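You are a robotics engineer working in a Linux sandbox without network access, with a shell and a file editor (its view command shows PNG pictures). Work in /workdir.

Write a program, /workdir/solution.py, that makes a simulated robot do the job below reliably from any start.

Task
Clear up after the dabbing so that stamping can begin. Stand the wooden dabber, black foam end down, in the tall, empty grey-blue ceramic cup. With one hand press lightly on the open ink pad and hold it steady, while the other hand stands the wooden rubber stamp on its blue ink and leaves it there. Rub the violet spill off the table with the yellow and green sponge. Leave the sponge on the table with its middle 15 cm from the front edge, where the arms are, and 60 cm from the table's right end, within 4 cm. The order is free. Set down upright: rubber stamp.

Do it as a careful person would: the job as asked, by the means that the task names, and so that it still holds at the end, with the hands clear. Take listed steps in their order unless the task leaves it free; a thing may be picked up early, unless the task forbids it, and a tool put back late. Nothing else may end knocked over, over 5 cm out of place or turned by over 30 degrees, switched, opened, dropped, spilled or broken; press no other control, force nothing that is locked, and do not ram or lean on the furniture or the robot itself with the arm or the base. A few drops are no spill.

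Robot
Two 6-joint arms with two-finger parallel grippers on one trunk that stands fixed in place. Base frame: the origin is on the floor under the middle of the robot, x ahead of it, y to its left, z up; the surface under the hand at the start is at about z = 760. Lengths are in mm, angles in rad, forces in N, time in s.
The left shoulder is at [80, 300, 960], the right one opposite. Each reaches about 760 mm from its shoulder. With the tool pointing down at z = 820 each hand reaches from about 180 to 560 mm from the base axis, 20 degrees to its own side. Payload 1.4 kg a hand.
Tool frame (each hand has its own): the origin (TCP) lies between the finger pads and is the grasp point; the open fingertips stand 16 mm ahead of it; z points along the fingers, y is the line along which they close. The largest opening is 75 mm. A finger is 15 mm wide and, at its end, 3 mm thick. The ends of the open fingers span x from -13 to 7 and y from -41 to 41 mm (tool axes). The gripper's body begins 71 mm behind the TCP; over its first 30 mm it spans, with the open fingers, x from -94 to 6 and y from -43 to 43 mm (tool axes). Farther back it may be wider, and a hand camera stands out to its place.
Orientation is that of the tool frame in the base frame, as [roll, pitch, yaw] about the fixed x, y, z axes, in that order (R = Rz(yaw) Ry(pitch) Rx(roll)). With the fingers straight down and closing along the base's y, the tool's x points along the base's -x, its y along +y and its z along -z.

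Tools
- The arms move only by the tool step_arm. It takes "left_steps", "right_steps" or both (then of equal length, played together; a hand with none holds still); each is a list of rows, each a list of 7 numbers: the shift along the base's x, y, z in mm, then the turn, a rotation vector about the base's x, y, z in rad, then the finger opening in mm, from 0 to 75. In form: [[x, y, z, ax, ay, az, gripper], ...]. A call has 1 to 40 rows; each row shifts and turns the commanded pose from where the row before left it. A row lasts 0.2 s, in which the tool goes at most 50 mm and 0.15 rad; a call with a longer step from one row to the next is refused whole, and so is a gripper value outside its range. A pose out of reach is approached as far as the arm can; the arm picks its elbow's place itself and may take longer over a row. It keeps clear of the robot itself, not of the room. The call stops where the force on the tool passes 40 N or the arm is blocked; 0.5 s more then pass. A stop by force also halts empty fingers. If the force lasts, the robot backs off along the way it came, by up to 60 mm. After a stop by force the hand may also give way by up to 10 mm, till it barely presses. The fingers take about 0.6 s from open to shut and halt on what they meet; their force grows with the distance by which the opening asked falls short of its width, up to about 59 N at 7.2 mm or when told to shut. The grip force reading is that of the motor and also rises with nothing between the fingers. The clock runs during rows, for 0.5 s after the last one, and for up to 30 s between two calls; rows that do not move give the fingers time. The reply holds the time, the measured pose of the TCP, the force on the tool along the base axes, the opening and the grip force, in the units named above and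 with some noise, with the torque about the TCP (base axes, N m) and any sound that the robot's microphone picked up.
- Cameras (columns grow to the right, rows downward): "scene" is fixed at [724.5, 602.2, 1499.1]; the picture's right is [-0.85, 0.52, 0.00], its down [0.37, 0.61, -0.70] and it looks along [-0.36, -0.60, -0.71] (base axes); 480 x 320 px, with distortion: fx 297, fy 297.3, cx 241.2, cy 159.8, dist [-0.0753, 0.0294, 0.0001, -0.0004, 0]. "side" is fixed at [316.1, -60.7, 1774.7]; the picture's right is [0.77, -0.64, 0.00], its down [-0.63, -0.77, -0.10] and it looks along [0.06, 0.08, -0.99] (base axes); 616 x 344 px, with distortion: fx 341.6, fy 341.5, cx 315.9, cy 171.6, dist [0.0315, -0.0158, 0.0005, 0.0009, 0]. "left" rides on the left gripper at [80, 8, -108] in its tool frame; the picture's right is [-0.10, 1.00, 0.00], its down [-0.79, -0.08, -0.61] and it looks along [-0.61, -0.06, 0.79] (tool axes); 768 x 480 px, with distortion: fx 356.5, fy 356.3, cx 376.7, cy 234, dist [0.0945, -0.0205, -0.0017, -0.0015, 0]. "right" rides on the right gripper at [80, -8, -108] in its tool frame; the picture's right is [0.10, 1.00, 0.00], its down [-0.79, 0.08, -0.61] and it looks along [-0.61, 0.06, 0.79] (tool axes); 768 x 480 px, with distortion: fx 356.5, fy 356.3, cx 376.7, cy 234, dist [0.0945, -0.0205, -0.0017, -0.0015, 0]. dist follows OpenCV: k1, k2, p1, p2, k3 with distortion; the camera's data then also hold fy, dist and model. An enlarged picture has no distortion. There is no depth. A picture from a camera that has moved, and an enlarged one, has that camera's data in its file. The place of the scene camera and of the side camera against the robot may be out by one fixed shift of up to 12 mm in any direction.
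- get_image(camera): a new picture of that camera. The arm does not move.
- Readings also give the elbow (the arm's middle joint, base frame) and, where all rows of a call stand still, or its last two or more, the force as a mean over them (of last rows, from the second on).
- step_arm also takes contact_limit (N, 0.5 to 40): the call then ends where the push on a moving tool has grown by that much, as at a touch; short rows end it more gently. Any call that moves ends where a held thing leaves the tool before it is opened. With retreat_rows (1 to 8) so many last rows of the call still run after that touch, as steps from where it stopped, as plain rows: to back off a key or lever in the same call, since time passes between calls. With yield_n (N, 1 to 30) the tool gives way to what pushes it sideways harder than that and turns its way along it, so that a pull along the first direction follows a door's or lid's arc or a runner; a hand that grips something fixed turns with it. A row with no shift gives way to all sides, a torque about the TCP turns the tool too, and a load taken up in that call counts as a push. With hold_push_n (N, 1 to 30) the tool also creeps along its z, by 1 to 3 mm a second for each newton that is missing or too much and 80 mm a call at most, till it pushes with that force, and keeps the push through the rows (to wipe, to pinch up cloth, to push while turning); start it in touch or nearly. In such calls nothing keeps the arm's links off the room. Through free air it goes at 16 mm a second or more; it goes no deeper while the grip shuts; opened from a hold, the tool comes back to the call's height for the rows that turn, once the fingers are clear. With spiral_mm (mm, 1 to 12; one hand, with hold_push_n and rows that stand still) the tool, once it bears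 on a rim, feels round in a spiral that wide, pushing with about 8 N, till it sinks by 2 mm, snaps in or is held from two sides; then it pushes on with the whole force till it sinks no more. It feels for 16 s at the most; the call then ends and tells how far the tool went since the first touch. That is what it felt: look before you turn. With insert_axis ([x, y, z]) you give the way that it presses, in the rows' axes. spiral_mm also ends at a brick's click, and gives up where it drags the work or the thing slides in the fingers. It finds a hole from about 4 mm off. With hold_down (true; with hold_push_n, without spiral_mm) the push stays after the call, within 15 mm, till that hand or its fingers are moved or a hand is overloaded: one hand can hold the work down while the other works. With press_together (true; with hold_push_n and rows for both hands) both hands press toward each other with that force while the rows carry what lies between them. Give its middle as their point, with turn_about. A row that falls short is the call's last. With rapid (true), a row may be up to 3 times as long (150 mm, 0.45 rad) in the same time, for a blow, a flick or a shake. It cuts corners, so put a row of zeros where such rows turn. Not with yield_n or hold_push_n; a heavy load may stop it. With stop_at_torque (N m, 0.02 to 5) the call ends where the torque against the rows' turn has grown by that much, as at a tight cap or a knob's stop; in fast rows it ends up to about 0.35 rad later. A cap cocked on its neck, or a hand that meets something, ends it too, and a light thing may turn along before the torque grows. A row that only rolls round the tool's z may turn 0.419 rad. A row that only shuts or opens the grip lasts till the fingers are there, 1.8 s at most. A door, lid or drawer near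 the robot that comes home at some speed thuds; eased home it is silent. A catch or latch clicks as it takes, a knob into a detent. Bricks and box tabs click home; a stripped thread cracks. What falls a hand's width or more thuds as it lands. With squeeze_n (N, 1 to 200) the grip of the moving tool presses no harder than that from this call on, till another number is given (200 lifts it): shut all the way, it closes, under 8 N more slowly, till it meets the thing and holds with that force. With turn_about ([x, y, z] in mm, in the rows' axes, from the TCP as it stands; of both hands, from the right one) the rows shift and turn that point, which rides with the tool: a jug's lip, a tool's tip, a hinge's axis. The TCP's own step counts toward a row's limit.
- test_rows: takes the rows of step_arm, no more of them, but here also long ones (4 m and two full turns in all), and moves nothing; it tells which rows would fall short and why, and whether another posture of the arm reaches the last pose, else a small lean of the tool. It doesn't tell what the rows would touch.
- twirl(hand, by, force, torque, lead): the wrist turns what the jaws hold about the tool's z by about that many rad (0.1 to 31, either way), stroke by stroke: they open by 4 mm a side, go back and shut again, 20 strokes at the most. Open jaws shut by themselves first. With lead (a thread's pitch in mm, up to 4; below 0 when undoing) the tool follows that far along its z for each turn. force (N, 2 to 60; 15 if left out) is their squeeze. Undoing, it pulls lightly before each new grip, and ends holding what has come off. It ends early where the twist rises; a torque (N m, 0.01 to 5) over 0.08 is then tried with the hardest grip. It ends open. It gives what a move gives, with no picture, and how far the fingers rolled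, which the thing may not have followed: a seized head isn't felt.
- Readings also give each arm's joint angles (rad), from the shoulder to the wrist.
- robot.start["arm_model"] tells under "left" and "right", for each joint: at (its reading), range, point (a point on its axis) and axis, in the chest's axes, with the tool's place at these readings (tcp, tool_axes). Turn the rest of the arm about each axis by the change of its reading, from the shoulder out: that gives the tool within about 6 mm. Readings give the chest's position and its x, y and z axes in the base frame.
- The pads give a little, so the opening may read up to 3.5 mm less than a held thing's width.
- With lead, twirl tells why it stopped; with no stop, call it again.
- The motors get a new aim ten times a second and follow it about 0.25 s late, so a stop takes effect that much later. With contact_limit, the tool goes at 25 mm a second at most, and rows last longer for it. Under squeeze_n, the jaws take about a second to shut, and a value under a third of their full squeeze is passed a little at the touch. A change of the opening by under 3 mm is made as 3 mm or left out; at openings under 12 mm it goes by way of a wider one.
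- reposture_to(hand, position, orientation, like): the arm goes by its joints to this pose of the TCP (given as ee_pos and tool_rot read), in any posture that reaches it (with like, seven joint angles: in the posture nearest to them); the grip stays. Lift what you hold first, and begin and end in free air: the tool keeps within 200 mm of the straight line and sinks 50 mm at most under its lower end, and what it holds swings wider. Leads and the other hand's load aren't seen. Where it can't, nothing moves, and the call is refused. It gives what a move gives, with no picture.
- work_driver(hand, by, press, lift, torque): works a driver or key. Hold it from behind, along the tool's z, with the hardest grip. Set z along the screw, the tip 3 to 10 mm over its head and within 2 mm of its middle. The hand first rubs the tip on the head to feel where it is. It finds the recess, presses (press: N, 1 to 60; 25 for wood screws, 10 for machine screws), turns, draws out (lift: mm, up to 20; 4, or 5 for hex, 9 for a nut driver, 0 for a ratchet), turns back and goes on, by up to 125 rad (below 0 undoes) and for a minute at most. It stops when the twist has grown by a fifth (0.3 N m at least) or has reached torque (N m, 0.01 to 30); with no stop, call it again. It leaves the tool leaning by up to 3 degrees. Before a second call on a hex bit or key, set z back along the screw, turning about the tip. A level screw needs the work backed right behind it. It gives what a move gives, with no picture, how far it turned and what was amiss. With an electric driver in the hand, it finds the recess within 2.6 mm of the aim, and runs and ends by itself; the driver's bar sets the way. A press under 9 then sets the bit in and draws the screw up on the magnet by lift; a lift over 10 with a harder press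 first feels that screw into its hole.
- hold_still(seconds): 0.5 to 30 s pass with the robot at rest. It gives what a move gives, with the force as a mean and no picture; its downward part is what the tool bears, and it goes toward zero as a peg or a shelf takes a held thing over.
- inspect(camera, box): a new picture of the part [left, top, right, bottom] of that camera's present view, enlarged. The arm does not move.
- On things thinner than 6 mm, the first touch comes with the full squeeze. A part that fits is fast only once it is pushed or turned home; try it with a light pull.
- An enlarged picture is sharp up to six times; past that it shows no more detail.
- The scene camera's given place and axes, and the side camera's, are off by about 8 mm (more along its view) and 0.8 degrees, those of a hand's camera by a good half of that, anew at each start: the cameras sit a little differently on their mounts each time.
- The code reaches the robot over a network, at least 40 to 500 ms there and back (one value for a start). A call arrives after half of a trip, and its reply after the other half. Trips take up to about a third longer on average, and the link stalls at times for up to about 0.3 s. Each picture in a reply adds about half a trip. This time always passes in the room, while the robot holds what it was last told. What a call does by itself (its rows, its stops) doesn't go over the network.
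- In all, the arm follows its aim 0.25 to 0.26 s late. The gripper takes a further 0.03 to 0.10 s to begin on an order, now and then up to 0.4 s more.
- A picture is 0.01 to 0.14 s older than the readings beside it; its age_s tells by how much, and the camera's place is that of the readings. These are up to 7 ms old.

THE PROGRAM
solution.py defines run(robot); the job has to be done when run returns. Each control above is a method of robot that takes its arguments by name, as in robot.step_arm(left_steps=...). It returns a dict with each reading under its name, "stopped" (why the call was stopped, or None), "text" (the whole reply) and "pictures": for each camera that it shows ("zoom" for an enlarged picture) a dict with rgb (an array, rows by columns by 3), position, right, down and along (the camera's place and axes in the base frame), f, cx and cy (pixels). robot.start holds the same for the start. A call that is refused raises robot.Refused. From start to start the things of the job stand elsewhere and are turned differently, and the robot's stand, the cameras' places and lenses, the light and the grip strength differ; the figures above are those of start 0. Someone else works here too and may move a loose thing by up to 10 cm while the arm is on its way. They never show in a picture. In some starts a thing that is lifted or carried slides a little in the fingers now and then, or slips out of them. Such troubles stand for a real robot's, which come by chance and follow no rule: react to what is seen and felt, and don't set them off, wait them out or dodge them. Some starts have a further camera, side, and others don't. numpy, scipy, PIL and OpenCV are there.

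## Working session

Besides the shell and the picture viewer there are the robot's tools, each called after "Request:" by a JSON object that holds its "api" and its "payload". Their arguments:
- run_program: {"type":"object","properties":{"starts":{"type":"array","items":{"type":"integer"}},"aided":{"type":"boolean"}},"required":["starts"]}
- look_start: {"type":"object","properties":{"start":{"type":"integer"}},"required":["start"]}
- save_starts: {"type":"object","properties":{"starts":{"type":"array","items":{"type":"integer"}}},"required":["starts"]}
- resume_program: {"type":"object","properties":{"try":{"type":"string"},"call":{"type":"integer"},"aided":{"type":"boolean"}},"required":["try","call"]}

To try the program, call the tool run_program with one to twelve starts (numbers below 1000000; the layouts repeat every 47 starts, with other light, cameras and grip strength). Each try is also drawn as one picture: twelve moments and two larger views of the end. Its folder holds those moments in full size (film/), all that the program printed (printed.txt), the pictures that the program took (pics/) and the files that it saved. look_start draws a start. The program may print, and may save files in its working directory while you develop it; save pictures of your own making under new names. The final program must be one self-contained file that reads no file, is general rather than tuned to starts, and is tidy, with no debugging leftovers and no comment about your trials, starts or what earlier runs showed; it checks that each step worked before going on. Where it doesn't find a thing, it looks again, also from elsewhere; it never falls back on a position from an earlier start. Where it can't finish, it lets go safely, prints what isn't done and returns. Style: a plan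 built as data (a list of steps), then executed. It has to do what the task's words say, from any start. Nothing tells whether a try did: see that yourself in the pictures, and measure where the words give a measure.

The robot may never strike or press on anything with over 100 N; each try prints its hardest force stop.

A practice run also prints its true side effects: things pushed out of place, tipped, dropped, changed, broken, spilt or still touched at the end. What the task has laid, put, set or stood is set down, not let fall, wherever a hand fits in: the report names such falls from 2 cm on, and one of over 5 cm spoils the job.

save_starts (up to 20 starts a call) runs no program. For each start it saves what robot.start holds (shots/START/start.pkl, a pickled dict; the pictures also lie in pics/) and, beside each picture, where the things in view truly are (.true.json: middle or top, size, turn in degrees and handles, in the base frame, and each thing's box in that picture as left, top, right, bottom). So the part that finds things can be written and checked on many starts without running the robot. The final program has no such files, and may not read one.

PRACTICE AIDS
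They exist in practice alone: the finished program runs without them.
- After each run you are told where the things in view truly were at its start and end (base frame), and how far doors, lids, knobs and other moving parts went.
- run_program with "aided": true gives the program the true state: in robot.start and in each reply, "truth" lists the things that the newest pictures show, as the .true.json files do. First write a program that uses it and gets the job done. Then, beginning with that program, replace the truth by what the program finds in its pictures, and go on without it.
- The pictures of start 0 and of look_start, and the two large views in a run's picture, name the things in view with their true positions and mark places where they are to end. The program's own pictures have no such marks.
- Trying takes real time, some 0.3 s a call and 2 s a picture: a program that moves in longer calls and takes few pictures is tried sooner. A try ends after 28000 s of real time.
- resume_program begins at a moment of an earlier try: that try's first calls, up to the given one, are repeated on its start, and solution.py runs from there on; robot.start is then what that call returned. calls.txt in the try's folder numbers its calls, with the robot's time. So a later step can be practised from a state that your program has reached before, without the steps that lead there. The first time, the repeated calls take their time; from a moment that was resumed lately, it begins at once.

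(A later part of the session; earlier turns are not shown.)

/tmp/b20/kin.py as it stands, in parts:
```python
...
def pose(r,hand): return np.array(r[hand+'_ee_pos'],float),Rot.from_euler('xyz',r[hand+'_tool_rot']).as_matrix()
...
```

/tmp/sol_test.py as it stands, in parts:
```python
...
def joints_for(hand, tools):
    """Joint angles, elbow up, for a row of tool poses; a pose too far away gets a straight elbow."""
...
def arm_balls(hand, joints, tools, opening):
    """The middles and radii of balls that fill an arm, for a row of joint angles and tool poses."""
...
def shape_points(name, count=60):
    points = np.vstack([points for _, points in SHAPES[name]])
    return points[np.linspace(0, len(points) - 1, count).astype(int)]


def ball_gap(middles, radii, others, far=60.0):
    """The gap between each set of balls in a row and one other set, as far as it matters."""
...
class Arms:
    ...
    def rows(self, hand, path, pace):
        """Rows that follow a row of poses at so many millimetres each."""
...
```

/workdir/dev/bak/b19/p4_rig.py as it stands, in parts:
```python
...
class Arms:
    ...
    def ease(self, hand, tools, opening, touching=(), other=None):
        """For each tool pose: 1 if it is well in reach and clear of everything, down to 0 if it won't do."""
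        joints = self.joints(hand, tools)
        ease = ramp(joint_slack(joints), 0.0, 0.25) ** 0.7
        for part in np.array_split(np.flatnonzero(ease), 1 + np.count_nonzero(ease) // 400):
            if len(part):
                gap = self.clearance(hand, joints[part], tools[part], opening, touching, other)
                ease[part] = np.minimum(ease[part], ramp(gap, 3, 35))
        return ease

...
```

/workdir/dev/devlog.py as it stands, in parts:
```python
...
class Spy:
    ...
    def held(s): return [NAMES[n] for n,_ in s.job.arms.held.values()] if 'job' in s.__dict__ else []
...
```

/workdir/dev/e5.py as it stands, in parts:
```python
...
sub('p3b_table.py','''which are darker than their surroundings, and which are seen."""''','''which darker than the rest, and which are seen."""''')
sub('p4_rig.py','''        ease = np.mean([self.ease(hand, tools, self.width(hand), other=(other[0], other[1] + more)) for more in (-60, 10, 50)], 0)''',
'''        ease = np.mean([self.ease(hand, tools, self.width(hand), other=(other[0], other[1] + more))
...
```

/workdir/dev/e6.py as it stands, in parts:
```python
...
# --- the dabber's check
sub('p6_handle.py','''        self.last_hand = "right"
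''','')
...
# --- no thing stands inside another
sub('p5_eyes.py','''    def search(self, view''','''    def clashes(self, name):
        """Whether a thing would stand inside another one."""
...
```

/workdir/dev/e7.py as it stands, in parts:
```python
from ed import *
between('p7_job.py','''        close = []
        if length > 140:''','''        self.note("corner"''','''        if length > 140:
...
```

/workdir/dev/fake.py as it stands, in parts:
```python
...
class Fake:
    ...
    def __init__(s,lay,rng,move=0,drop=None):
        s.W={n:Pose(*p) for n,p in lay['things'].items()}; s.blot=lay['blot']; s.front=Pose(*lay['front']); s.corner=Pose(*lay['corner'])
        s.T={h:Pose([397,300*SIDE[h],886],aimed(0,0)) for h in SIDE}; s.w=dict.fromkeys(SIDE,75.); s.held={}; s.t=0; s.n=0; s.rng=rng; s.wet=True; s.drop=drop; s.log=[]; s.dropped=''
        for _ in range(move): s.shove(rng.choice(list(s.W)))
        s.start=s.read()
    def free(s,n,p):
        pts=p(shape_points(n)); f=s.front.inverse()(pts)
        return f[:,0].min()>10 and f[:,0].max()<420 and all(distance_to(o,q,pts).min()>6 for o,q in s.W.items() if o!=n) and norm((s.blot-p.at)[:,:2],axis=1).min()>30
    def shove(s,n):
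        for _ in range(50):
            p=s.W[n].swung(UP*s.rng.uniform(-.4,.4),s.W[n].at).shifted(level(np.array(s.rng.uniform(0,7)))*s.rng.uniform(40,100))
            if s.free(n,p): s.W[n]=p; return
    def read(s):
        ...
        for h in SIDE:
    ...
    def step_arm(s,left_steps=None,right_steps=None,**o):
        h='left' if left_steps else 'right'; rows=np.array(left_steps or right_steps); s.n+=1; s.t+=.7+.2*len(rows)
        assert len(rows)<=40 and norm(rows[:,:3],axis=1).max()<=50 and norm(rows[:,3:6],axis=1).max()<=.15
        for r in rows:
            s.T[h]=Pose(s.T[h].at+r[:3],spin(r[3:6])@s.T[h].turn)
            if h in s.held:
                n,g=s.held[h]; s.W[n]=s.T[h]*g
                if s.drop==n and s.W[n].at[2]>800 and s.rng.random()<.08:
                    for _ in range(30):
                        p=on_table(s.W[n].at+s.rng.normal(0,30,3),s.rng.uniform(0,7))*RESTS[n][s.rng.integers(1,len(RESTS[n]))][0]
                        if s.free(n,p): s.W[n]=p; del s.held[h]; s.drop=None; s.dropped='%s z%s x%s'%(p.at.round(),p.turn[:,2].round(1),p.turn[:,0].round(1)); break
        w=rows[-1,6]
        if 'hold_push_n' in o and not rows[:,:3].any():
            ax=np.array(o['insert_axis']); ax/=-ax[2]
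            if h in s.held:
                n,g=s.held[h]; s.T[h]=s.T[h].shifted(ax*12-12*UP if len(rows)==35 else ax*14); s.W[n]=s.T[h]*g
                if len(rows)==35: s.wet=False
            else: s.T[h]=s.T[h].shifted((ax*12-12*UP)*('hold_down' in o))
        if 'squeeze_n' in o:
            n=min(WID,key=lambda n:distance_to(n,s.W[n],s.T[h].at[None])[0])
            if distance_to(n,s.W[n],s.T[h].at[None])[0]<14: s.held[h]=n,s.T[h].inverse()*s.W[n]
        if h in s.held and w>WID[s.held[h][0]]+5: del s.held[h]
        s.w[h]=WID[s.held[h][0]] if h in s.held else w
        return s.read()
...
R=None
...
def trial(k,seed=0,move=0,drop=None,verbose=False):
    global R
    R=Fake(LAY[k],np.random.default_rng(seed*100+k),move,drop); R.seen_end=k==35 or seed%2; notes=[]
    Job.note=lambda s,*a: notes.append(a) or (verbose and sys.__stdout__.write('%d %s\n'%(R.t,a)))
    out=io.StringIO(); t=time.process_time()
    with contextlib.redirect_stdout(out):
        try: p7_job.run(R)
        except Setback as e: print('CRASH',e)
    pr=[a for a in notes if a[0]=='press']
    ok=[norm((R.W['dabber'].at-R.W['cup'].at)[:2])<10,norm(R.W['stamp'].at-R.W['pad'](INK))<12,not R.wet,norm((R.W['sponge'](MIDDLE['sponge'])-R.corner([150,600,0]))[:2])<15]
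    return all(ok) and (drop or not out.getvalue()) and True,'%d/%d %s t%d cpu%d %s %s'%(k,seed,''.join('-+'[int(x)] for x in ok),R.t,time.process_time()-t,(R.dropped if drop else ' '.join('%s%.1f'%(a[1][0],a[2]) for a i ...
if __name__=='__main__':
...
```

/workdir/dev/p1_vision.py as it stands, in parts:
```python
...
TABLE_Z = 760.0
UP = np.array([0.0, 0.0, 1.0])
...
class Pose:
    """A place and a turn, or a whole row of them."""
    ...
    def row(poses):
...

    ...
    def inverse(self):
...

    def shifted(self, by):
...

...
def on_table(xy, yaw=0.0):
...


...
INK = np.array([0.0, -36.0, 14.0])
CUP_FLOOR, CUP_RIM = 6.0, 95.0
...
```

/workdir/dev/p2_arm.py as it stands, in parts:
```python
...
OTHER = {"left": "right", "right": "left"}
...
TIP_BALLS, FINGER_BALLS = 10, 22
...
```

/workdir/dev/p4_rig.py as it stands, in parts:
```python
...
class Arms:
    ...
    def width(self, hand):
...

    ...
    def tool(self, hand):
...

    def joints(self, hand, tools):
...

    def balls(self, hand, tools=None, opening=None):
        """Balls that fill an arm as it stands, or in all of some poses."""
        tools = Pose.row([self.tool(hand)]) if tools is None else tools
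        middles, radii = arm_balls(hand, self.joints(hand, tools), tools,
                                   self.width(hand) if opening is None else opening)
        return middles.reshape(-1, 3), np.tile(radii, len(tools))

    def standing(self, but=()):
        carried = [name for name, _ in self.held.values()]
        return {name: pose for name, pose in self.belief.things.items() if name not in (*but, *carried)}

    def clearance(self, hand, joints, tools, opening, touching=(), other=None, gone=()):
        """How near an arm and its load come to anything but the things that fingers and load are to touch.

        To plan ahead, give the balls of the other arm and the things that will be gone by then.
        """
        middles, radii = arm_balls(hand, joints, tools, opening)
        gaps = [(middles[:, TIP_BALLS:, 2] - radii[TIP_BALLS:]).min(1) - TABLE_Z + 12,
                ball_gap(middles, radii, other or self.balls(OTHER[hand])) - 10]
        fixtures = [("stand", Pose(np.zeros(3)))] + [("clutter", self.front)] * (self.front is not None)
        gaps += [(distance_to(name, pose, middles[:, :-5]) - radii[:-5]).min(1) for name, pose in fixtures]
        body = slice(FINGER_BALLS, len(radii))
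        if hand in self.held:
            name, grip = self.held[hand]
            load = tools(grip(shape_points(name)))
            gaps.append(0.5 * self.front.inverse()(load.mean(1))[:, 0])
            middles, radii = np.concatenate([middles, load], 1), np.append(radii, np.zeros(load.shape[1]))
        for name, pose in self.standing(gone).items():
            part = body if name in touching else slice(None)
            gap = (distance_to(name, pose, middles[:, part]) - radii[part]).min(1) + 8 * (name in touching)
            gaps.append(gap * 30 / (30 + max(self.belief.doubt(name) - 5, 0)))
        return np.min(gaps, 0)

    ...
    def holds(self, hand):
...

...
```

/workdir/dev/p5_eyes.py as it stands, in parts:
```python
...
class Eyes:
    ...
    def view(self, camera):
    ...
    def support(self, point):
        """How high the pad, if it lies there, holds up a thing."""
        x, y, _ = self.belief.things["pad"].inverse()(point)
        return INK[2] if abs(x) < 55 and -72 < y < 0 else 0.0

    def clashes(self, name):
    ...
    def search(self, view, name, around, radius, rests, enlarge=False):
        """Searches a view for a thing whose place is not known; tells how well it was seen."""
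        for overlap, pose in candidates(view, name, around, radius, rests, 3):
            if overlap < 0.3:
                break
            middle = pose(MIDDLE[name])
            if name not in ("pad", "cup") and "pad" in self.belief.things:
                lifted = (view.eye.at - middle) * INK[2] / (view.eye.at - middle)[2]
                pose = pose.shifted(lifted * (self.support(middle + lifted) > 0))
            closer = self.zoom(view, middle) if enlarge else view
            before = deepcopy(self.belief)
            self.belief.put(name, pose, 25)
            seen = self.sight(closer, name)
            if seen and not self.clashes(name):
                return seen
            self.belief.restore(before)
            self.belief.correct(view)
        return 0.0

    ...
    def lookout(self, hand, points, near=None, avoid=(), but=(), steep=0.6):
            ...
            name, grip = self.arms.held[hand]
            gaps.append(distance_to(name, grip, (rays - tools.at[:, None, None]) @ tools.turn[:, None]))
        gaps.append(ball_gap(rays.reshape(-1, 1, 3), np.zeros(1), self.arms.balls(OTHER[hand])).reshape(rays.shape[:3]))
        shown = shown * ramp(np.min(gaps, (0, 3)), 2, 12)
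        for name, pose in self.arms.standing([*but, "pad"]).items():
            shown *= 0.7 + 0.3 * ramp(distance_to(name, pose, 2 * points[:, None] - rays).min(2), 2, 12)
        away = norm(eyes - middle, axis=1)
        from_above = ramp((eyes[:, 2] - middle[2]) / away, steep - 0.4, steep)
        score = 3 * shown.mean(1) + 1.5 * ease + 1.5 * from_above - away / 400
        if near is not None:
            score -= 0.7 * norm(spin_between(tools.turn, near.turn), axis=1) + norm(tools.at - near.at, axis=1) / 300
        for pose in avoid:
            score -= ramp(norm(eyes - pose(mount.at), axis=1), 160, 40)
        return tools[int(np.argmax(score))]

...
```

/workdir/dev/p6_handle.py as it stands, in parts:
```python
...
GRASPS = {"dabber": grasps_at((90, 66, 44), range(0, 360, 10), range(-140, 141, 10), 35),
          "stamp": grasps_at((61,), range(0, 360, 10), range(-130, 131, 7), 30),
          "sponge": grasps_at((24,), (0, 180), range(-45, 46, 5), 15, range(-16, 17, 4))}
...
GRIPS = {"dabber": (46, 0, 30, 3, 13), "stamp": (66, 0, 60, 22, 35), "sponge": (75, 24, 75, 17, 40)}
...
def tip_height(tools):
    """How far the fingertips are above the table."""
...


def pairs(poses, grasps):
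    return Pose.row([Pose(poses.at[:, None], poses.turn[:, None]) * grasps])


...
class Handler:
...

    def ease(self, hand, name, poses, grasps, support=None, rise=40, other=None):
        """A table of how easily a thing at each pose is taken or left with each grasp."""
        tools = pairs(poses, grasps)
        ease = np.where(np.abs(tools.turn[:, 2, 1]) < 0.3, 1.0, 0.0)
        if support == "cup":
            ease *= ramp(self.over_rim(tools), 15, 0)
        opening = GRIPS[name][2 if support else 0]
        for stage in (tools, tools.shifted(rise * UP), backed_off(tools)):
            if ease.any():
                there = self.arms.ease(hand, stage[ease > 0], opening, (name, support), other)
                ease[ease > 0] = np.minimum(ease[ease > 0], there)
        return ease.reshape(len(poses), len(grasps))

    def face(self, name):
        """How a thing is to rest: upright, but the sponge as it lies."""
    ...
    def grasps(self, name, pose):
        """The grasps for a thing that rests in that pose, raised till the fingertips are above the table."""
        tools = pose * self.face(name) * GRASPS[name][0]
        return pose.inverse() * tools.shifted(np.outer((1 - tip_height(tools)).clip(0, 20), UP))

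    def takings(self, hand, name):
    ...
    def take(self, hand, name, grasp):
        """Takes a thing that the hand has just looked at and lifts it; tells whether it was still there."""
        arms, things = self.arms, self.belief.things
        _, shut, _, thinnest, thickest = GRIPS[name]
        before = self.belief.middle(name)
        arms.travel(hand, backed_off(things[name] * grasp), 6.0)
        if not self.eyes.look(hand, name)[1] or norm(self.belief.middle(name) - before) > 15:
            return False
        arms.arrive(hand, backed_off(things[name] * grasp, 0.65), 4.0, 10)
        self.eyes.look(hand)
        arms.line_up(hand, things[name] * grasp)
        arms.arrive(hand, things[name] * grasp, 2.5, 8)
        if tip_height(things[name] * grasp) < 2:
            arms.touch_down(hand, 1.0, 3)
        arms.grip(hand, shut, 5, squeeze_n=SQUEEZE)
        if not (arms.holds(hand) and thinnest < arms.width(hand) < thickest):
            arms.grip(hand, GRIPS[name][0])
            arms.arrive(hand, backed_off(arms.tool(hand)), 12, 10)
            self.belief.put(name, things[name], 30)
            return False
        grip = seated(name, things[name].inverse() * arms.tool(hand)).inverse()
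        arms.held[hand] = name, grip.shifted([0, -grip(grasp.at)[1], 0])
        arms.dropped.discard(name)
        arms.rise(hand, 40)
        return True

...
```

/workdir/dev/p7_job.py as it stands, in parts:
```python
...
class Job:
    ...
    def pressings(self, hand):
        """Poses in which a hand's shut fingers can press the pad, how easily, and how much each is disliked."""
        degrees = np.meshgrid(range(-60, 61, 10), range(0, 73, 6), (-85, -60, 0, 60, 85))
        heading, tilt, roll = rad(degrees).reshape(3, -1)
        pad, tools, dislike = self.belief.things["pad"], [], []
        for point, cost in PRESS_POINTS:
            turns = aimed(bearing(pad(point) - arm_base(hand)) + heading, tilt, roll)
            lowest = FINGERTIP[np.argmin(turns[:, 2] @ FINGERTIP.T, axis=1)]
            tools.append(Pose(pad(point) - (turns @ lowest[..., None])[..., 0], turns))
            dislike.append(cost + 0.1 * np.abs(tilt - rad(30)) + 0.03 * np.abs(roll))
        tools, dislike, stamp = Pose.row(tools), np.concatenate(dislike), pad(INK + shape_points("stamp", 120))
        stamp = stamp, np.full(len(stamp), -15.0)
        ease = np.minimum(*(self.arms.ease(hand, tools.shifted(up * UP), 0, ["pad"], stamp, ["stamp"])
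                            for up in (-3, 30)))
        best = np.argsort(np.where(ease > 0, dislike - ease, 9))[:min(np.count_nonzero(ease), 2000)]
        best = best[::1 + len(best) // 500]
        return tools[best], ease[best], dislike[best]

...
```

```bash
cd /workdir/dev; mkdir -p bak/b25; cp p*.py bak/b25/; grep -n '"pad"' p1_vision.py; grep -n "^INK\|^CUP_" p*.py; python3 - <<'EOF'
def sub(f,old,new):
    s=open(f).read(); assert s.count(old)==1,(f,old,s.count(old)); open(f,'w').write(s.replace(old,new))
sub('p4_rig.py','''    def balls(self, hand, tools=None, opening=None):
        """Balls that fill an arm as it stands, or in all of some poses."""
        tools = Pose.row([self.tool(hand)]) if tools is None else tools
        middles, radii = arm_balls(hand, self.joints(hand, tools), tools,
                                   self.width(hand) if opening is None else opening)
        return middles.reshape(-1, 3), np.tile(radii, len(tools))
''','''    def loaded(self, hand, tools, middles, radii):
        """An arm's balls, followed by points on what it holds."""
        if hand not in self.held:
            return middles, radii
        name, grip = self.held[hand]
        load = tools(grip(shape_points(name)))
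        return np.concatenate([middles, load], 1), np.append(radii, np.zeros(load.shape[1]))

    def balls(self, hand, tools=None, opening=None):
        """Balls that fill an arm and its load as it stands, or in all of some poses."""
        tools = Pose.row([self.tool(hand)]) if tools is None else tools
        opening = self.width(hand) if opening is None else opening
        middles, radii = self.loaded(hand, tools, *arm_balls(hand, self.joints(hand, tools), tools, opening))
        return middles.reshape(-1, 3), np.tile(radii, len(tools))
''')
sub('p4_rig.py','''        gaps = [(middles[:, TIP_BALLS:, 2] - radii[TIP_BALLS:]).min(1) - TABLE_Z + 12,
                ball_gap(middles, radii, other or self.balls(OTHER[hand])) - 10]
''','''        gaps = [(middles[:, TIP_BALLS:, 2] - radii[TIP_BALLS:]).min(1) - TABLE_Z + 12]
''')
sub('p4_rig.py','''        if hand in self.held:
            name, grip = self.held[hand]
            load = tools(grip(shape_points(name)))
            gaps.append(0.5 * self.front.inverse()(load.mean(1))[:, 0])
            middles, radii = np.concatenate([middles, load], 1), np.append(radii, np.zeros(load.shape[1]))
''','''        middles, radii = self.loaded(hand, tools, middles, radii)
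        gaps.append(ball_gap(middles, radii, other or self.balls(OTHER[hand])) - 10)
        if hand in self.held:
            gaps.append(0.5 * self.front.inverse()(middles[:, body.stop:].mean(1))[:, 0])
''')
sub('p7_job.py','''        stamp = stamp, np.full(len(stamp), -15.0)
''','''        stamp = stamp, np.zeros(len(stamp))
''')
sub('p5_eyes.py','''score = 3 * shown.mean(1) + 1.5 * ease + 1.5''','''score = 3 * shown.mean(1) + 3 * np.sqrt(ease) + 1.5''')
sub('p6_handle.py','''def pairs(poses, grasps):''','''def floor_under(name, pose):
    """How high above the table a thing lies: it may have fallen onto the pad."""
    return PAD_RIM * (pose(shape_points(name))[:, 2].min() > TABLE_Z + PAD_RIM / 2)


def pairs(poses, grasps):''')
sub('p6_handle.py','''        opening = GRIPS[name][2 if support else 0]
''','''        opening = GRIPS[name][2 if support else 0]
        touching = (name, support or floor_under(name, poses[0]) and "pad")
''')
sub('p6_handle.py','''opening, (name, support), other)''','''opening, touching, other)''')
sub('p6_handle.py','''        """The grasps for a thing that rests in that pose, raised till the fingertips are above the table."""
        tools = pose * self.face(name) * GRASPS[name][0]
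        return pose.inverse() * tools.shifted(np.outer((1 - tip_height(tools)).clip(0, 20), UP))
''','''        """The grasps for a thing that rests in that pose, raised till the fingertips are above what it lies on."""
        tools = pose * self.face(name) * GRASPS[name][0]
        lift = floor_under(name, pose) + 1 - tip_height(tools)
        return pose.inverse() * tools.shifted(np.outer(lift.clip(0, 20), UP))
''')
sub('p6_handle.py','''        if tip_height(things[name] * grasp) < 2:''','''        if tip_height(things[name] * grasp) < floor_under(name, things[name]) + 2:''')
EOF
sed -n '/^SHAPES/,/^}/p' p1_vision.py; sed -n '/^class Belief/,$p' p3_find.py
```

```text
122:    "pad": [("case", slab(110, 70, 0, 8, 3, 37)),
p1_vision.py:129:INK = np.array([0.0, -36.0, 14.0])
p1_vision.py:130:CUP_FLOOR, CUP_RIM = 6.0, 95.0
p7_job.py:16:CUP_MOUTH = turned((27, CUP_RIM))
SHAPES = {
    "dabber": [("dark", turned((12.5, 0), (12.5, 20.5))),
               ("wood", turned((12.2, 20.5), (12.2, 24.5), (4.2, 28))),
               ("wood", turned((4.2, 28), (4.2, 100)))],
    "stamp": [("wood", np.vstack([slab(62, 32, 6, 16, 2), slab(59, 29, 4, 18, 1)])),
              ("wood", turned((8.5, 18), (7, 36))),
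              ("wood", turned((7, 36), (15, 56), (15.7, 62), (14.5, 70), (7, 78)))],
    "cup": [("slate", turned((33, 0), (35, 95))),
            ("hollow", turned((30.5, 95)))],
    "pad": [("case", slab(110, 70, 0, 8, 3, 37)),
            ("case", slab(110, 72, 0, 16, 3, -36)),
            ("ink", slab(98, 60, 14, 14, 2, -36))],
    "sponge": [("foam", slab(93.5, 63, 0, 32, 8)),
               ("green", slab(93.5, 63, 25, 32, 8))],
}
class Belief:
    """Where the things stand, where the table ends and how far each camera is off: a Kalman filter.

    A camera is off by a shift and a turn. For a hand these change from pose to pose, and come on top of
    what the lasting offsets of its six joints bring about.
    """

    FIXED_ERROR = np.array([11.0] * 3 + [0.014] * 3)
    HAND_ERROR = np.array([2.5] * 3 + [0.009] * 3 + [0.022, 0.03, 0.036, 0.048, 0.048, 0.032])

    def __init__(self):
        cameras = dict(left=self.HAND_ERROR, right=self.HAND_ERROR, scene=self.FIXED_ERROR, side=self.FIXED_ERROR)
        sizes = {**cameras, **dict.fromkeys(SHAPES, np.ones(3)), "end": np.array([3000.0])}
        ends = np.cumsum([len(size) for size in sizes.values()])
        self.slot = {name: np.arange(end - len(sizes[name]), end) for name, end in zip(sizes, ends)}
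        self.covariance = np.diag(np.concatenate(list(sizes.values())) ** 2)
        self.error = {camera: np.zeros(len(size)) for camera, size in cameras.items()}
        self.things, self.lost, self.end = {}, set(SHAPES), 0.0
        for hand in SIDE:
            # The offsets all but cancel at the fingertips in the middle of the arm's range.
            effect = np.zeros((3, len(self.covariance)))
            effect[:, self.slot[hand][6:]] = leverage(hand, Pose([430, 250 * SIDE[hand], 820], aimed(0, 0)))[:3]
            shared = effect @ self.covariance
            self.covariance -= shared.T @ np.linalg.solve(shared @ effect.T + 16 * np.eye(3), shared)

    def restore(self, earlier):
        self.covariance, self.error, self.lost, self.end = earlier.covariance, earlier.error, earlier.lost, earlier.end
        self.things.clear()
        self.things.update(earlier.things)

    def middle(self, name):
        return self.things[name](MIDDLE[name])

    def doubt(self, name):
        return np.sqrt(self.covariance.diagonal()[self.slot[name][:2]].sum())

    def as_true(self, camera, poses):
        """The true poses of a fixed camera or of a hand's tool, from those that are read."""
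        error = self.error[camera]
        poses = nudged(camera, poses, error[6:]) if camera in SIDE else poses
        return Pose(poses.at + error[:3], spin(error[3:6]) @ poses.turn)

    def as_read(self, hand, tools):
        error = self.error[hand]
        return nudged(hand, Pose(tools.at - error[:3], spin(-error[3:6]) @ tools.turn), -error[6:])

    def correct(self, view):
        view.eye = self.as_true(view.camera, view.carrier) * view.mount

    def loosen(self, name, keep, size):
        """Keeps only a share of what is known about a camera or thing whose errors have that size."""
        slot = self.slot[name]
        self.covariance[slot] *= keep[:, None]
        self.covariance[:, slot] *= keep
        self.covariance[slot, slot] += (1 - keep ** 2) * size ** 2

    def moved(self, hand, amount):
        keep = np.repeat([0.5, 0.998], 6) ** amount
        self.loosen(hand, keep, self.HAND_ERROR)
        self.error[hand] = self.error[hand] * keep

    def put(self, name, pose, doubt):
        self.things[name] = pose
        self.loosen(name, np.zeros(3), np.array([doubt, doubt, min(doubt / 60, 0.3)]))

    def lose(self, name, pose):
        """A thing has fallen from that pose, to somewhere below it."""
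        self.put(name, on_table(pose(MIDDLE[name])), 80)
        self.lost.add(name)

    def effect(self, view, point):
        """How the errors of a view's camera shift and turn what it shows at a point."""
        effect = np.zeros((6, len(self.covariance)))
        swing = -np.eye(6)
        swing[:3, 3:] = np.cross(np.eye(3), point - view.carrier.at)
        effect[:, self.slot[view.camera][:6]] = swing
        if view.camera in SIDE:
            effect[:, self.slot[view.camera][6:]] = swing @ leverage(view.camera, view.carrier)
        return effect

    def amend(self, change):
        self.error = {camera: error + change[self.slot[camera]] for camera, error in self.error.items()}
        self.end += change[self.slot["end"]][0]
        for name, pose in self.things.items():
            x, y, yaw = change[self.slot[name]]
            self.things[name] = pose.swung(UP * yaw, self.middle(name)).shifted([x, y, 0])

    def sight_end(self, view, front, point, inexact):
        """Takes in that a view shows the table's right end at a point; the end is counted along the front edge."""
        ray, way = point - view.eye.at, front.turn[:, 1]
        effect = (way - UP * (way @ ray) / ray[2]) @ self.effect(view, point)[:3]
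        effect[self.slot["end"]] = 1
        expected = effect @ self.covariance @ effect + (norm(ray) / ray[2] / view.scale(point)) ** 2 + inexact ** 2
        gain = self.covariance @ effect / expected
        self.covariance = self.covariance - np.outer(gain, gain) * expected
        self.amend(gain * (front.inverse()(point)[1] - self.end))

    def sight(self, view, name):
        """Looks for a thing where it is expected; if it is there, takes that in and tells how well it was seen."""
        parts, pose, middle = SHAPES[name], self.things[name], self.middle(name)
        self.correct(view)
        effect = self.effect(view, middle)
        effect[:, self.slot[name]] = np.eye(6)[:, [0, 1, 5]]
        along = np.append(middle - view.eye.at, np.zeros(3)) * 0.015
        inexact = np.diag([0.8] * 3 + [0.06 if name == "cup" else 0.02] * 3) ** 2 + np.outer(along, along)
        expected = effect @ self.covariance @ effect.T + inexact
        span = 2 * np.sqrt(expected.diagonal()[:3].sum()) * view.scale(middle)
        start = slide_shape(view, parts, pose, span)[1].at - pose.at
        change, left, fitted = fit_outline(view, parts, pose, expected, start)
        score, shown = agreement(view, parts, fitted)
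        self.last = (name, score, shown, change @ np.linalg.solve(expected, change), change, fitted)
        if score < (0.45 if name == "cup" else 0.55) or shown < 0.3 or change @ np.linalg.solve(expected, change) > 30:
            return 0.0
        gain = np.linalg.solve(expected, effect @ self.covariance).T
        self.covariance = self.covariance - gain @ (expected - left) @ gain.T
        self.amend(gain @ change)
        self.correct(view)
        self.lost.discard(name)
        return score * shown
```

```bash
cd /workdir/dev; python3 - <<'EOF'
def sub(f,old,new):
    s=open(f).read(); assert s.count(old)==1,(f,old,s.count(old)); open(f,'w').write(s.replace(old,new))
sub('p6_handle.py','''def floor_under(name, pose):
    """How high above the table a thing lies: it may have fallen onto the pad."""
    return PAD_RIM * (pose(shape_points(name))[:, 2].min() > TABLE_Z + PAD_RIM / 2)


''','')
sub('p6_handle.py','''    def ease(self, hand, name, poses,''','''    def floor(self, name, pose):
        """How high above the table the fingertips must stay at a thing: it may have fallen onto the pad."""
        height = self.eyes.support(pose(MIDDLE[name]))
        return height + 3 if height else 0.0

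    def ease(self, hand, name, poses,''')
sub('p6_handle.py','''touching = (name, support or floor_under(name, poses[0]) and "pad")''','''touching = (name, "pad" if self.floor(name, poses[0]) else support)''')
sub('p6_handle.py','''lift = floor_under(name, pose) + 1''','''lift = self.floor(name, pose) + 1''')
sub('p6_handle.py','''< floor_under(name, things[name]) + 2''','''< self.floor(name, things[name]) + 2''')
sub('p5_eyes.py','''        return INK[2] if abs(x) < 55 and -72 < y < 0 else 0.0
''','''        return 0.0 if abs(x) > 55 or abs(y) > 72 else INK[2] if y < 0 else LID_HEIGHT
''')
sub('p5_eyes.py','''                lifted = (view.eye.at - middle) * INK[2] / (view.eye.at - middle)[2]
                pose = pose.shifted(lifted * (self.support(middle + lifted) > 0))
''','''                nearer = (view.eye.at - middle) / (view.eye.at - middle)[2]
                pose = pose.shifted(nearer * self.support(middle + nearer * INK[2]))
''')
sub('p1_vision.py','''CUP_FLOOR, CUP_RIM = 6.0, 95.0''','''LID_HEIGHT, CUP_FLOOR, CUP_RIM = 5.0, 6.0, 95.0''')
# kinematic test: drops onto the pad, and the ease of the chosen press
s=open('fake.py').read()
s=s.replace("""                        if s.free(n,p): s.W[n]=p;""","""                        if ONPAD:
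                            q=s.W['pad']([s.rng.uniform(-35,35),s.rng.uniform(-55,55),0]); hh=14 if s.W['pad'].inverse()(q)[1]<0 else 5
                            p=on_table(q,s.rng.uniform(0,7)).shifted(hh*UP)*RESTS[n][s.rng.integers(1,len(RESTS[n]))][0]
                        if ONPAD or s.free(n,p): s.W[n]=p;""")
s=s.replace("WID={","import os; ONPAD=os.environ.get('ONPAD')\nWID={")
s=s.replace("' '.join('%s%.1f'%(a[1][0],a[2]) for a in pr)","' '.join('%s%.1f/%.2f'%(a[1][0],a[2],a[3]) for a in pr)")
open('fake.py','w').write(s)
EOF
./fk -a | awk '{print $1,$2,$3,$4,$5,$6,$7,$8,$9,$10,$11,$12}' | column -c 200
```

```text
bash: column: command not found
```

```bash
cd /workdir/dev; cut -c1-90 fk.out | paste - - | cut -c1-200
```

```text
0/0 ++++ t210 cpu6 l0.2/0.24 r1.9/0.50 r1.9/0.49 	1/0 ++++ t214 cpu7 l1.2/0.16 r1.9/0.50 r2.0/0.50 
2/0 ++++ t220 cpu5 l0.3/0.24 r1.8/0.39 r2.0/0.46 	3/0 ++++ t211 cpu4 l-9.0/0.00 r1.1/0.24 r1.1/0.23 
4/0 ++++ t204 cpu5 l0.7/0.68 r2.1/0.65 r2.1/0.66 	5/0 ++++ t212 cpu6 l0.8/0.81 r1.0/0.23 r0.5/0.23 
6/0 ++++ t216 cpu6 l1.1/0.59 r2.0/0.78 r2.1/0.78 	7/0 ++++ t208 cpu5 l0.9/0.66 r1.3/0.50 r1.6/0.50 
8/0 ++++ t216 cpu6 l1.2/0.66 r1.9/0.58 r2.0/0.65 	9/0 ++++ t211 cpu7 l1.8/0.71 r1.1/0.24 l2.1/0.71 
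10/0 ++++ t210 cpu4 l-9.0/0.00 r1.9/0.60 r1.9/0.60 	11/0 ++++ t219 cpu6 l1.1/0.77 r1.4/0.37 r1.4/0.32 
12/0 ++++ t204 cpu4 l-0.1/0.19 r0.7/0.11 r0.7/0.10 	13/0 ++++ t209 cpu7 l1.5/0.87 r1.9/0.51 r1.9/0.49 
14/0 ++++ t204 cpu7 l0.6/0.72 r2.1/0.66 r2.1/0.66 	15/0 ++++ t242 cpu9 l1.6/0.77 r1.2/0.20 l2.2/0.77 
16/0 ++++ t218 cpu5 l-9.0/0.00 r1.1/0.13 r1.1/0.13 	17/0 ++++ t223 cpu5 l1.3/0.57 r0.6/0.12 l1.6/0.57 
18/0 ++++ t215 cpu5 l-9.0/0.00 r1.4/0.57 r1.6/0.57 	19/0 ++++ t246 cpu8 l1.5/0.77 r1.1/0.17 l2.2/0.77 
20/0 ++++ t207 cpu8 l0.3/0.22 r2.0/0.57 r2.1/0.65 	21/0 ++++ t203 cpu5 l-9.0/0.00 r1.9/0.59 r2.1/0.59 
22/0 ++++ t247 cpu11 l1.5/0.76 r1.0/0.20 l2.2/0.77 	23/0 ++++ t214 cpu8 l1.5/0.77 r1.8/0.43 r1.7/0.51 
24/0 ++++ t217 cpu6 l-9.0/0.00 r1.9/0.63 r2.1/0.63 	25/0 ++++ t205 cpu5 l0.5/0.57 r1.1/0.13 r1.1/0.13 
26/0 ++++ t199 cpu5 l0.1/0.43 r2.2/0.71 r2.2/0.71 	27/0 ++++ t205 cpu7 l1.5/0.72 r2.2/0.77 r2.2/0.77 
28/0 ++++ t206 cpu4 l-9.0/0.00 r1.9/0.57 r1.9/0.59 	29/0 ++++ t212 cpu5 l-0.0/0.21 r2.0/0.57 r2.0/0.57 
30/0 ++++ t207 cpu7 l1.6/0.78 r2.2/0.71 r2.2/0.82 	31/0 ++++ t207 cpu6 l1.4/0.71 r2.2/0.77 r2.2/0.78 
32/0 ++++ t215 cpu3 l-9.0/0.00 r0.4/0.12 r0.8/0.21 	33/0 ++++ t247 cpu6 l1.5/0.77 r1.0/0.24 l2.2/0.77 
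34/0 ++++ t206 cpu5 l1.5/0.77 r1.9/0.51 r2.0/0.51 	35/0 ++++ t218 cpu6 l1.1/0.43 r1.8/0.57 r1.9/0.57 
36/0 ++++ t209 cpu5 l-9.0/0.00 r2.1/0.72 r2.1/0.72 	37/0 ++++ t209 cpu6 l1.5/0.77 r2.1/0.82 r2.2/0.71 
38/0 ++++ t215 cpu5 l1.2/0.78 r2.1/0.72 r2.1/0.71 	39/0 ++++ t216 cpu8 l2.2/0.90 r2.0/0.65 l2.3/0.90 
40/0 ++++ t205 cpu6 l1.4/0.77 r1.6/0.37 r1.2/0.43 	41/0 ++++ t215 cpu8 l1.6/0.90 r1.6/0.31 r1.2/0.13 
42/0 ++++ t221 cpu5 l-9.0/0.00 r1.8/0.49 r1.9/0.49 	43/0 ++++ t217 cpu6 l1.3/0.77 r1.8/0.40 r1.7/0.34 
44/0 ++++ t208 cpu4 l-9.0/0.00 r1.9/0.50 r2.0/0.50 	45/0 ++++ t206 cpu6 l-9.0/0.00 r2.1/0.66 r2.1/0.66 
46/0 ++++ t210 cpu6 l1.5/0.82 r1.8/0.51 r1.9/0.51 	47 of 47
```

```bash
cd /workdir/dev; cp bak/b25/p4_rig.py bak/b25/p7_job.py .; python3 - <<'EOF'
def sub(f,old,new):
    s=open(f).read(); assert s.count(old)==1,(f,old,s.count(old)); open(f,'w').write(s.replace(old,new))
sub('p4_rig.py','''    def standing(self, but=()):''','''    def load(self, hand, tools):
        """Points on the thing that a hand holds."""
        name, grip = self.held[hand]
        return tools(grip(shape_points(name)))

    def bulk(self, hand):
        """Balls that fill an arm and its load as they stand."""
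        middles, radii = self.balls(hand)
        load = self.load(hand, self.tool(hand)) if hand in self.held else np.zeros((0, 3))
        return np.vstack([middles, load]), np.append(radii, np.zeros(len(load)))

    def standing(self, but=()):''')
sub('p4_rig.py','''        gaps = [(middles[:, TIP_BALLS:, 2] - radii[TIP_BALLS:]).min(1) - TABLE_Z + 12,
                ball_gap(middles, radii, other or self.balls(OTHER[hand])) - 10]
''','''        other = other or self.bulk(OTHER[hand])
        gaps = [(middles[:, TIP_BALLS:, 2] - radii[TIP_BALLS:]).min(1) - TABLE_Z + 12,
                ball_gap(middles, radii, other) - 10]
''')
sub('p4_rig.py','''            name, grip = self.held[hand]
            load = tools(grip(shape_points(name)))
            gaps.append(0.5 * self.front.inverse()(load.mean(1))[:, 0])
''','''            load = self.load(hand, tools)
            gaps.append(0.5 * self.front.inverse()(load.mean(1))[:, 0])
            gaps.append(ball_gap(load, np.zeros(load.shape[1]), other) + (5 if touching else -10))
''')
EOF
./fk -a >/dev/null;  cut -c1-90 fk.out | paste - - | cut -c1-200; python3 rec70.py | tail -12
```

```text
0/0 ++++ t208 cpu6 l0.8/0.69 r1.9/0.57 r2.0/0.57 	1/0 ++++ t212 cpu7 l1.6/0.66 r1.9/0.55 r2.0/0.46 
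2/0 ++++ t220 cpu6 l1.0/0.67 r1.8/0.39 r2.0/0.46 	3/0 ++++ t211 cpu4 l-9.0/0.00 r1.7/0.67 r1.7/0.68 
4/0 ++++ t204 cpu5 l0.7/0.71 r2.1/0.66 r2.1/0.66 	5/0 ++++ t209 cpu5 l0.8/0.65 r1.6/0.64 r1.7/0.64 
6/0 ++++ t218 cpu6 l1.1/0.55 r2.0/0.66 r2.1/0.66 	7/0 ++++ t208 cpu4 l0.8/0.64 r1.3/0.24 r1.6/0.50 
8/0 ++++ t217 cpu7 l1.2/0.69 r1.9/0.59 r2.0/0.66 	9/0 ++++ t210 cpu6 l1.8/0.64 r1.7/0.68 l2.1/0.64 
10/0 ++++ t210 cpu4 l-9.0/0.00 r1.9/0.60 r1.9/0.60 	11/0 ++++ t209 cpu5 l1.0/0.71 r1.5/0.67 r1.6/0.67 
12/0 ++++ t205 cpu4 l0.2/0.65 r1.4/0.46 r1.3/0.50 	13/0 ++++ t209 cpu8 l1.5/0.77 r1.9/0.51 r2.0/0.51 
14/0 ++++ t204 cpu7 l0.7/0.70 r2.1/0.66 r2.1/0.66 	15/0 ++++ t213 cpu9 l1.5/0.87 r1.9/0.41 r1.9/0.41 
16/0 ++++ t219 cpu5 l-9.0/0.00 r1.6/0.70 r1.7/0.70 	17/0 ++++ t217 cpu5 l1.3/0.60 r1.3/0.52 r1.4/0.52 
18/0 ++++ t215 cpu4 l-9.0/0.00 r1.4/0.57 r1.6/0.57 	19/0 ++++ t217 cpu8 l1.5/0.77 r1.6/0.70 r1.7/0.66 
20/0 ++++ t205 cpu8 l1.0/0.64 r2.0/0.57 r2.0/0.44 	21/0 ++++ t203 cpu5 l-9.0/0.00 r1.9/0.59 r2.1/0.59 
22/0 ++++ t220 cpu10 l1.5/0.77 r1.6/0.66 r1.7/0.66 	23/0 ++++ t208 cpu8 l1.5/0.77 r1.8/0.43 r2.0/0.51 
24/0 ++++ t217 cpu6 l-9.0/0.00 r1.9/0.63 r2.1/0.63 	25/0 ++++ t208 cpu5 l0.5/0.50 r1.7/0.67 r1.7/0.67 
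26/0 ++++ t201 cpu5 l-0.9/0.04 r2.2/0.71 r2.2/0.71 	27/0 ++++ t206 cpu6 l1.5/0.72 r2.2/0.77 r2.2/0.77 
28/0 ++++ t206 cpu4 l-9.0/0.00 r1.9/0.57 r1.9/0.59 	29/0 ++++ t212 cpu5 l0.6/0.65 r2.0/0.57 r2.0/0.57 
30/0 ++++ t210 cpu7 l1.6/0.77 r2.2/0.82 r2.2/0.78 	31/0 ++++ t206 cpu5 l1.4/0.71 r2.2/0.78 r2.2/0.78 
32/0 ++++ t216 cpu3 l-9.0/0.00 r1.0/0.52 r1.4/0.52 	33/0 ++++ t215 cpu5 l1.5/0.71 r1.6/0.69 r1.6/0.69 
34/0 ++++ t209 cpu5 l1.6/0.82 r1.9/0.59 r2.0/0.59 	35/0 ++++ t218 cpu7 l1.2/0.48 r1.8/0.57 r1.9/0.57 
36/0 ++++ t206 cpu6 l-9.0/0.00 r2.1/0.72 r2.1/0.72 	37/0 ++++ t202 cpu8 l1.4/0.70 r2.1/0.71 r2.2/0.71 
38/0 ++++ t217 cpu5 l1.2/0.77 r2.1/0.66 r2.1/0.66 	39/0 ++++ t213 cpu8 l2.2/0.90 r2.0/0.62 l2.3/0.90 
40/0 ++++ t205 cpu6 l1.4/0.77 r1.6/0.37 r1.2/0.43 	41/0 ++++ t209 cpu9 l1.6/0.82 r1.7/0.69 r1.7/0.69 
42/0 ++++ t221 cpu5 l-9.0/0.00 r1.8/0.49 r1.9/0.49 	43/0 ++++ t217 cpu6 l1.3/0.71 r1.8/0.40 r1.9/0.40 
44/0 ++++ t208 cpu4 l-9.0/0.00 r1.9/0.50 r2.0/0.50 	45/0 ++++ t206 cpu5 l-9.0/0.00 r2.1/0.66 r2.1/0.66 
46/0 ++++ t211 cpu6 l1.5/0.71 r1.8/0.47 r1.5/0.59 	47 of 47
[ 504.5  235.9 1069.7] 50 arm 60 load 60
[ 523.5  199.4 1067.1] 50 arm 60 load 60
[ 538.1  161.7 1061.1] 50 arm 60 load 60
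[ 547.7  123.4 1051.7] 50 arm 60 load 60
[ 552.2   85.1 1039.3] 50 arm 60 load 60
[ 551.2   47.6 1024.2] 50 arm 60 load 60
[ 544.6   11.6 1006.8] 50 arm 60 load 60
[533.4 -16.8 986. ] 50 arm 60 load 60
[526.6   4.7 954. ] 46 arm 58 load 55
[517.2  27.3 925.4] 28 arm 42 load 37
[505.6  50.8 900.3] 4 arm 26 load 13
right cam [487.  -12.5 819.8]
```

```bash
cd /workdir/dev; python3 - <<'EOF'
s=open('fake.py').read()
s=s.replace("""        w=rows[-1,6]
""","""        w=rows[-1,6]
""")
s=s.replace("""            if h in s.held:
                n,g=s.held[h]; s.W[n]=s.T[h]*g
                if s.drop==n""","""            if GAPS:
                B={}
                for k in SIDE:
                    T=Pose.row([s.T[k]]); m,rr=arm_balls(k,joints_for(k,T),T,s.w[k]); m=m[0]
                    if k in s.held: m=np.vstack([m,(s.T[k]*s.held[k][1])(shape_points(s.held[k][0]))]); rr=np.append(rr,np.zeros(60))
                    B[k]=m,rr
                s.gap=min(s.gap,(round(float(ball_gap(B['left'][0][None],B['left'][1],B['right'])[0])),[f.name for f in traceback.extract_stack() if f.name in('locate','hover','set_down','park','hold_pad','take','lift_off','release')][-2:]))
            if h in s.held:
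                n,g=s.held[h]; s.W[n]=s.T[h]*g
                if s.drop==n""")
s=s.replace("import os; ONPAD","import os,traceback; GAPS=os.environ.get('GAPS'); ONPAD").replace("s.log=[];","s.log=[]; s.gap=(99,[]);")
s=s.replace("(R.dropped if drop else","(R.gap if GAPS else R.dropped if drop else")
open('fake.py','w').write(s)
EOF
GAPS=1 ./fk -a >/dev/null;  cut -c1-90 fk.out | paste - - | cut -c1-200
```

```text
0/0 ++++ t208 cpu7 (35, ['set_down', 'release']) 	1/0 ++++ t212 cpu8 (31, ['set_down', 'release']) 
2/0 ++++ t220 cpu7 (28, ['set_down', 'hover']) 	3/0 ++++ t211 cpu5 (20, ['set_down', 'release']) 
4/0 ++++ t204 cpu6 (46, ['set_down', 'release']) 	5/0 ++++ t209 cpu7 (19, ['set_down', 'release']) 
6/0 ++++ t218 cpu7 (41, ['set_down', 'release']) 	7/0 ++++ t208 cpu5 (30, ['set_down']) 
8/0 ++++ t217 cpu7 (41, ['set_down', 'release']) 	9/0 ++++ t210 cpu7 (32, ['set_down', 'release']) 
10/0 ++++ t210 cpu4 (46, ['set_down', 'release']) 	11/0 ++++ t209 cpu5 (19, ['set_down', 'release']) 
12/0 ++++ t205 cpu4 (14, ['set_down', 'release']) 	13/0 ++++ t209 cpu8 (31, ['set_down', 'release']) 
14/0 ++++ t204 cpu8 (47, ['set_down', 'release']) 	15/0 ++++ t213 cpu9 (9, ['set_down', 'hover']) 
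16/0 ++++ t219 cpu6 (20, ['set_down', 'release']) 	17/0 ++++ t217 cpu6 (15, ['set_down', 'release']) 
18/0 ++++ t215 cpu5 (34, ['set_down']) 	19/0 ++++ t217 cpu7 (19, ['set_down', 'release']) 
20/0 ++++ t205 cpu8 (23, ['set_down', 'release']) 	21/0 ++++ t203 cpu5 (36, ['set_down', 'release']) 
22/0 ++++ t220 cpu10 (19, ['set_down', 'release']) 	23/0 ++++ t208 cpu7 (38, ['set_down', 'release']) 
24/0 ++++ t217 cpu6 (46, ['set_down', 'release']) 	25/0 ++++ t208 cpu5 (19, ['set_down', 'release']) 
26/0 ++++ t201 cpu8 (45, ['set_down', 'release']) 	27/0 ++++ t206 cpu9 (40, ['set_down', 'release']) 
28/0 ++++ t206 cpu6 (49, ['set_down', 'release']) 	29/0 ++++ t212 cpu6 (49, ['park']) 
30/0 ++++ t210 cpu8 (38, ['lift_off']) 	31/0 ++++ t206 cpu7 (46, ['set_down', 'release']) 
32/0 ++++ t216 cpu4 (19, ['set_down', 'release']) 	33/0 ++++ t215 cpu6 (20, ['set_down', 'release']) 
34/0 ++++ t209 cpu6 (36, ['set_down', 'release']) 	35/0 ++++ t218 cpu7 (54, ['set_down', 'release']) 
36/0 ++++ t206 cpu5 (46, ['hover', 'locate']) 	37/0 ++++ t202 cpu6 (45, ['set_down', 'release']) 
38/0 ++++ t217 cpu4 (43, ['set_down', 'release']) 	39/0 ++++ t213 cpu8 (41, ['set_down']) 
40/0 ++++ t205 cpu6 (31, ['set_down', 'release']) 	41/0 ++++ t209 cpu9 (20, ['set_down', 'release']) 
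42/0 ++++ t221 cpu6 (40, ['set_down', 'release']) 	43/0 ++++ t217 cpu7 (26, ['set_down', 'release']) 
44/0 ++++ t208 cpu5 (37, ['set_down']) 	45/0 ++++ t206 cpu6 (53, ['set_down', 'hover']) 
46/0 ++++ t211 cpu7 (36, ['set_down', 'release']) 	47 of 47
```

```bash
cd /workdir/dev; ONPAD=1 ./fk -d stamp | cut -c1-220; ONPAD=1 ./fk -d dabber | cut -c1-220
```

```text
0/0 +-++ t192 cpu15 [597.  36. 801.] z[ 0.8 -0.5 -0.3] x[-0.3  0.2 -0.9] the stamp slipped out of the fingers; the stamp is out of reach; stand the stamp on the held pad
3/0 +-++ t199 cpu11 [647. 197. 801.] z[ 0.9  0.2 -0.3] x[-0.3 -0.1 -0.9] the stamp slipped out of the fingers; the stamp is out of reach; stand the stamp on the held pad
6/0 +-++ t199 cpu16 [619.  85. 810.] z[ 0.9 -0.3 -0.3] x[-0.3  0.1 -0.9] the stamp slipped out of the fingers; the stamp is out of reach; stand the stamp on the held pad
8/0 +-++ t204 cpu13 [629.  60. 790.] z[ 0.8 -0.6  0. ] x[0.6 0.8 0. ] the stamp slipped out of the fingers; the stamp is out of reach; stand the stamp on the held pad
12/0 +-++ t188 cpu8 [710. 106. 781.] z[1.  0.2 0. ] x[-0.2  1.   0. ] the stamp slipped out of the fingers; the stamp is out of reach; stand the stamp on the held pad
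13/0 +-++ t163 cpu16 [552. 164. 801.] z[ 0.8  0.5 -0.3] x[-0.3 -0.2 -0.9] the stamp slipped out of the fingers; the stamp is out of reach; stand the stamp on the held pad
16/0 +-++ t203 cpu11 [649. 156. 781.] z[ 0.6 -0.8  0. ] x[0.8 0.6 0. ] the stamp slipped out of the fingers; the stamp is out of reach; stand the stamp on the held pad
17/0 +-++ t200 cpu11 [695. 101. 801.] z[-0.4 -0.9 -0.3] x[ 0.1  0.3 -0.9] the stamp slipped out of the fingers; the stamp is out of reach; stand the stamp on the held pad
18/0 +-++ t203 cpu8 [654. 120. 781.] z[ 0.1 -1.   0. ] x[1.  0.1 0. ] the stamp slipped out of the fingers; the stamp is out of reach; stand the stamp on the held pad
19/0 +-++ t199 cpu14 [670.  77. 781.] z[0.1 1.  0. ] x[-1.   0.1  0. ] the stamp slipped out of the fingers; the stamp is out of reach; stand the stamp on the held pad
20/0 +-++ t190 cpu18 [505. 143. 810.] z[ 0.8  0.5 -0.3] x[-0.3 -0.2 -0.9] the stamp slipped out of the fingers; the stamp is out of reach; stand the stamp on the held pad
22/0 +-++ t203 cpu17 [588.  42. 781.] z[0.2 1.  0. ] x[-1.   0.2  0. ] the stamp slipped out of the fingers; the stamp is out of reach; stand the stamp on the held pad
23/0 +-++ t189 cpu13 [592. 128. 801.] z[ 0.9  0.1 -0.3] x[-0.3 -0.  -0.9] the stamp slipped out of the fingers; the stamp is out of reach; stand the stamp on the held pad
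24/0 +-++ t201 cpu8 [681.  30. 781.] z[0.1 1.  0. ] x[-1.   0.1  0. ] the stamp slipped out of the fingers; the stamp is out of reach; stand the stamp on the held pad
28/0 +-++ t191 cpu8 [634. 222. 810.] z[ 0.8 -0.5 -0.3] x[-0.3  0.2 -0.9] the stamp slipped out of the fingers; the stamp is out of reach; stand the stamp on the held pad
32/0 +-++ t201 cpu6 [718. 179. 781.] z[ 0.9 -0.4  0. ] x[0.4 0.9 0. ] the stamp slipped out of the fingers; the stamp is out of reach; stand the stamp on the held pad
40/0 +-++ t189 cpu14 [620.  17. 810.] z[ 0.7  0.7 -0.3] x[-0.2 -0.2 -0.9] the stamp slipped out of the fingers; the stamp is out of reach; stand the stamp on the held pad
42/0 +-++ t206 cpu8 [645.  61. 801.] z[ 0.2  0.9 -0.3] x[-0.1 -0.3 -0.9] the stamp slipped out of the fingers; the stamp is out of reach; stand the stamp on the held pad
45/0 +-++ t194 cpu11 [618. 128. 810.] z[ 0.4  0.8 -0.3] x[-0.2 -0.3 -0.9] the stamp slipped out of the fingers; the stamp is out of reach; stand the stamp on the held pad
46/0 +-++ t193 cpu15 [596.  77. 801.] z[ 0.5 -0.8 -0.3] x[-0.2  0.3 -0.9] the stamp slipped out of the fingers; the stamp is out of reach; stand the stamp on the held pad
27 of 47
Still running in the background as job /tmp/bash_jobs.1000/8ca57929b583 (pid 11689).
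```

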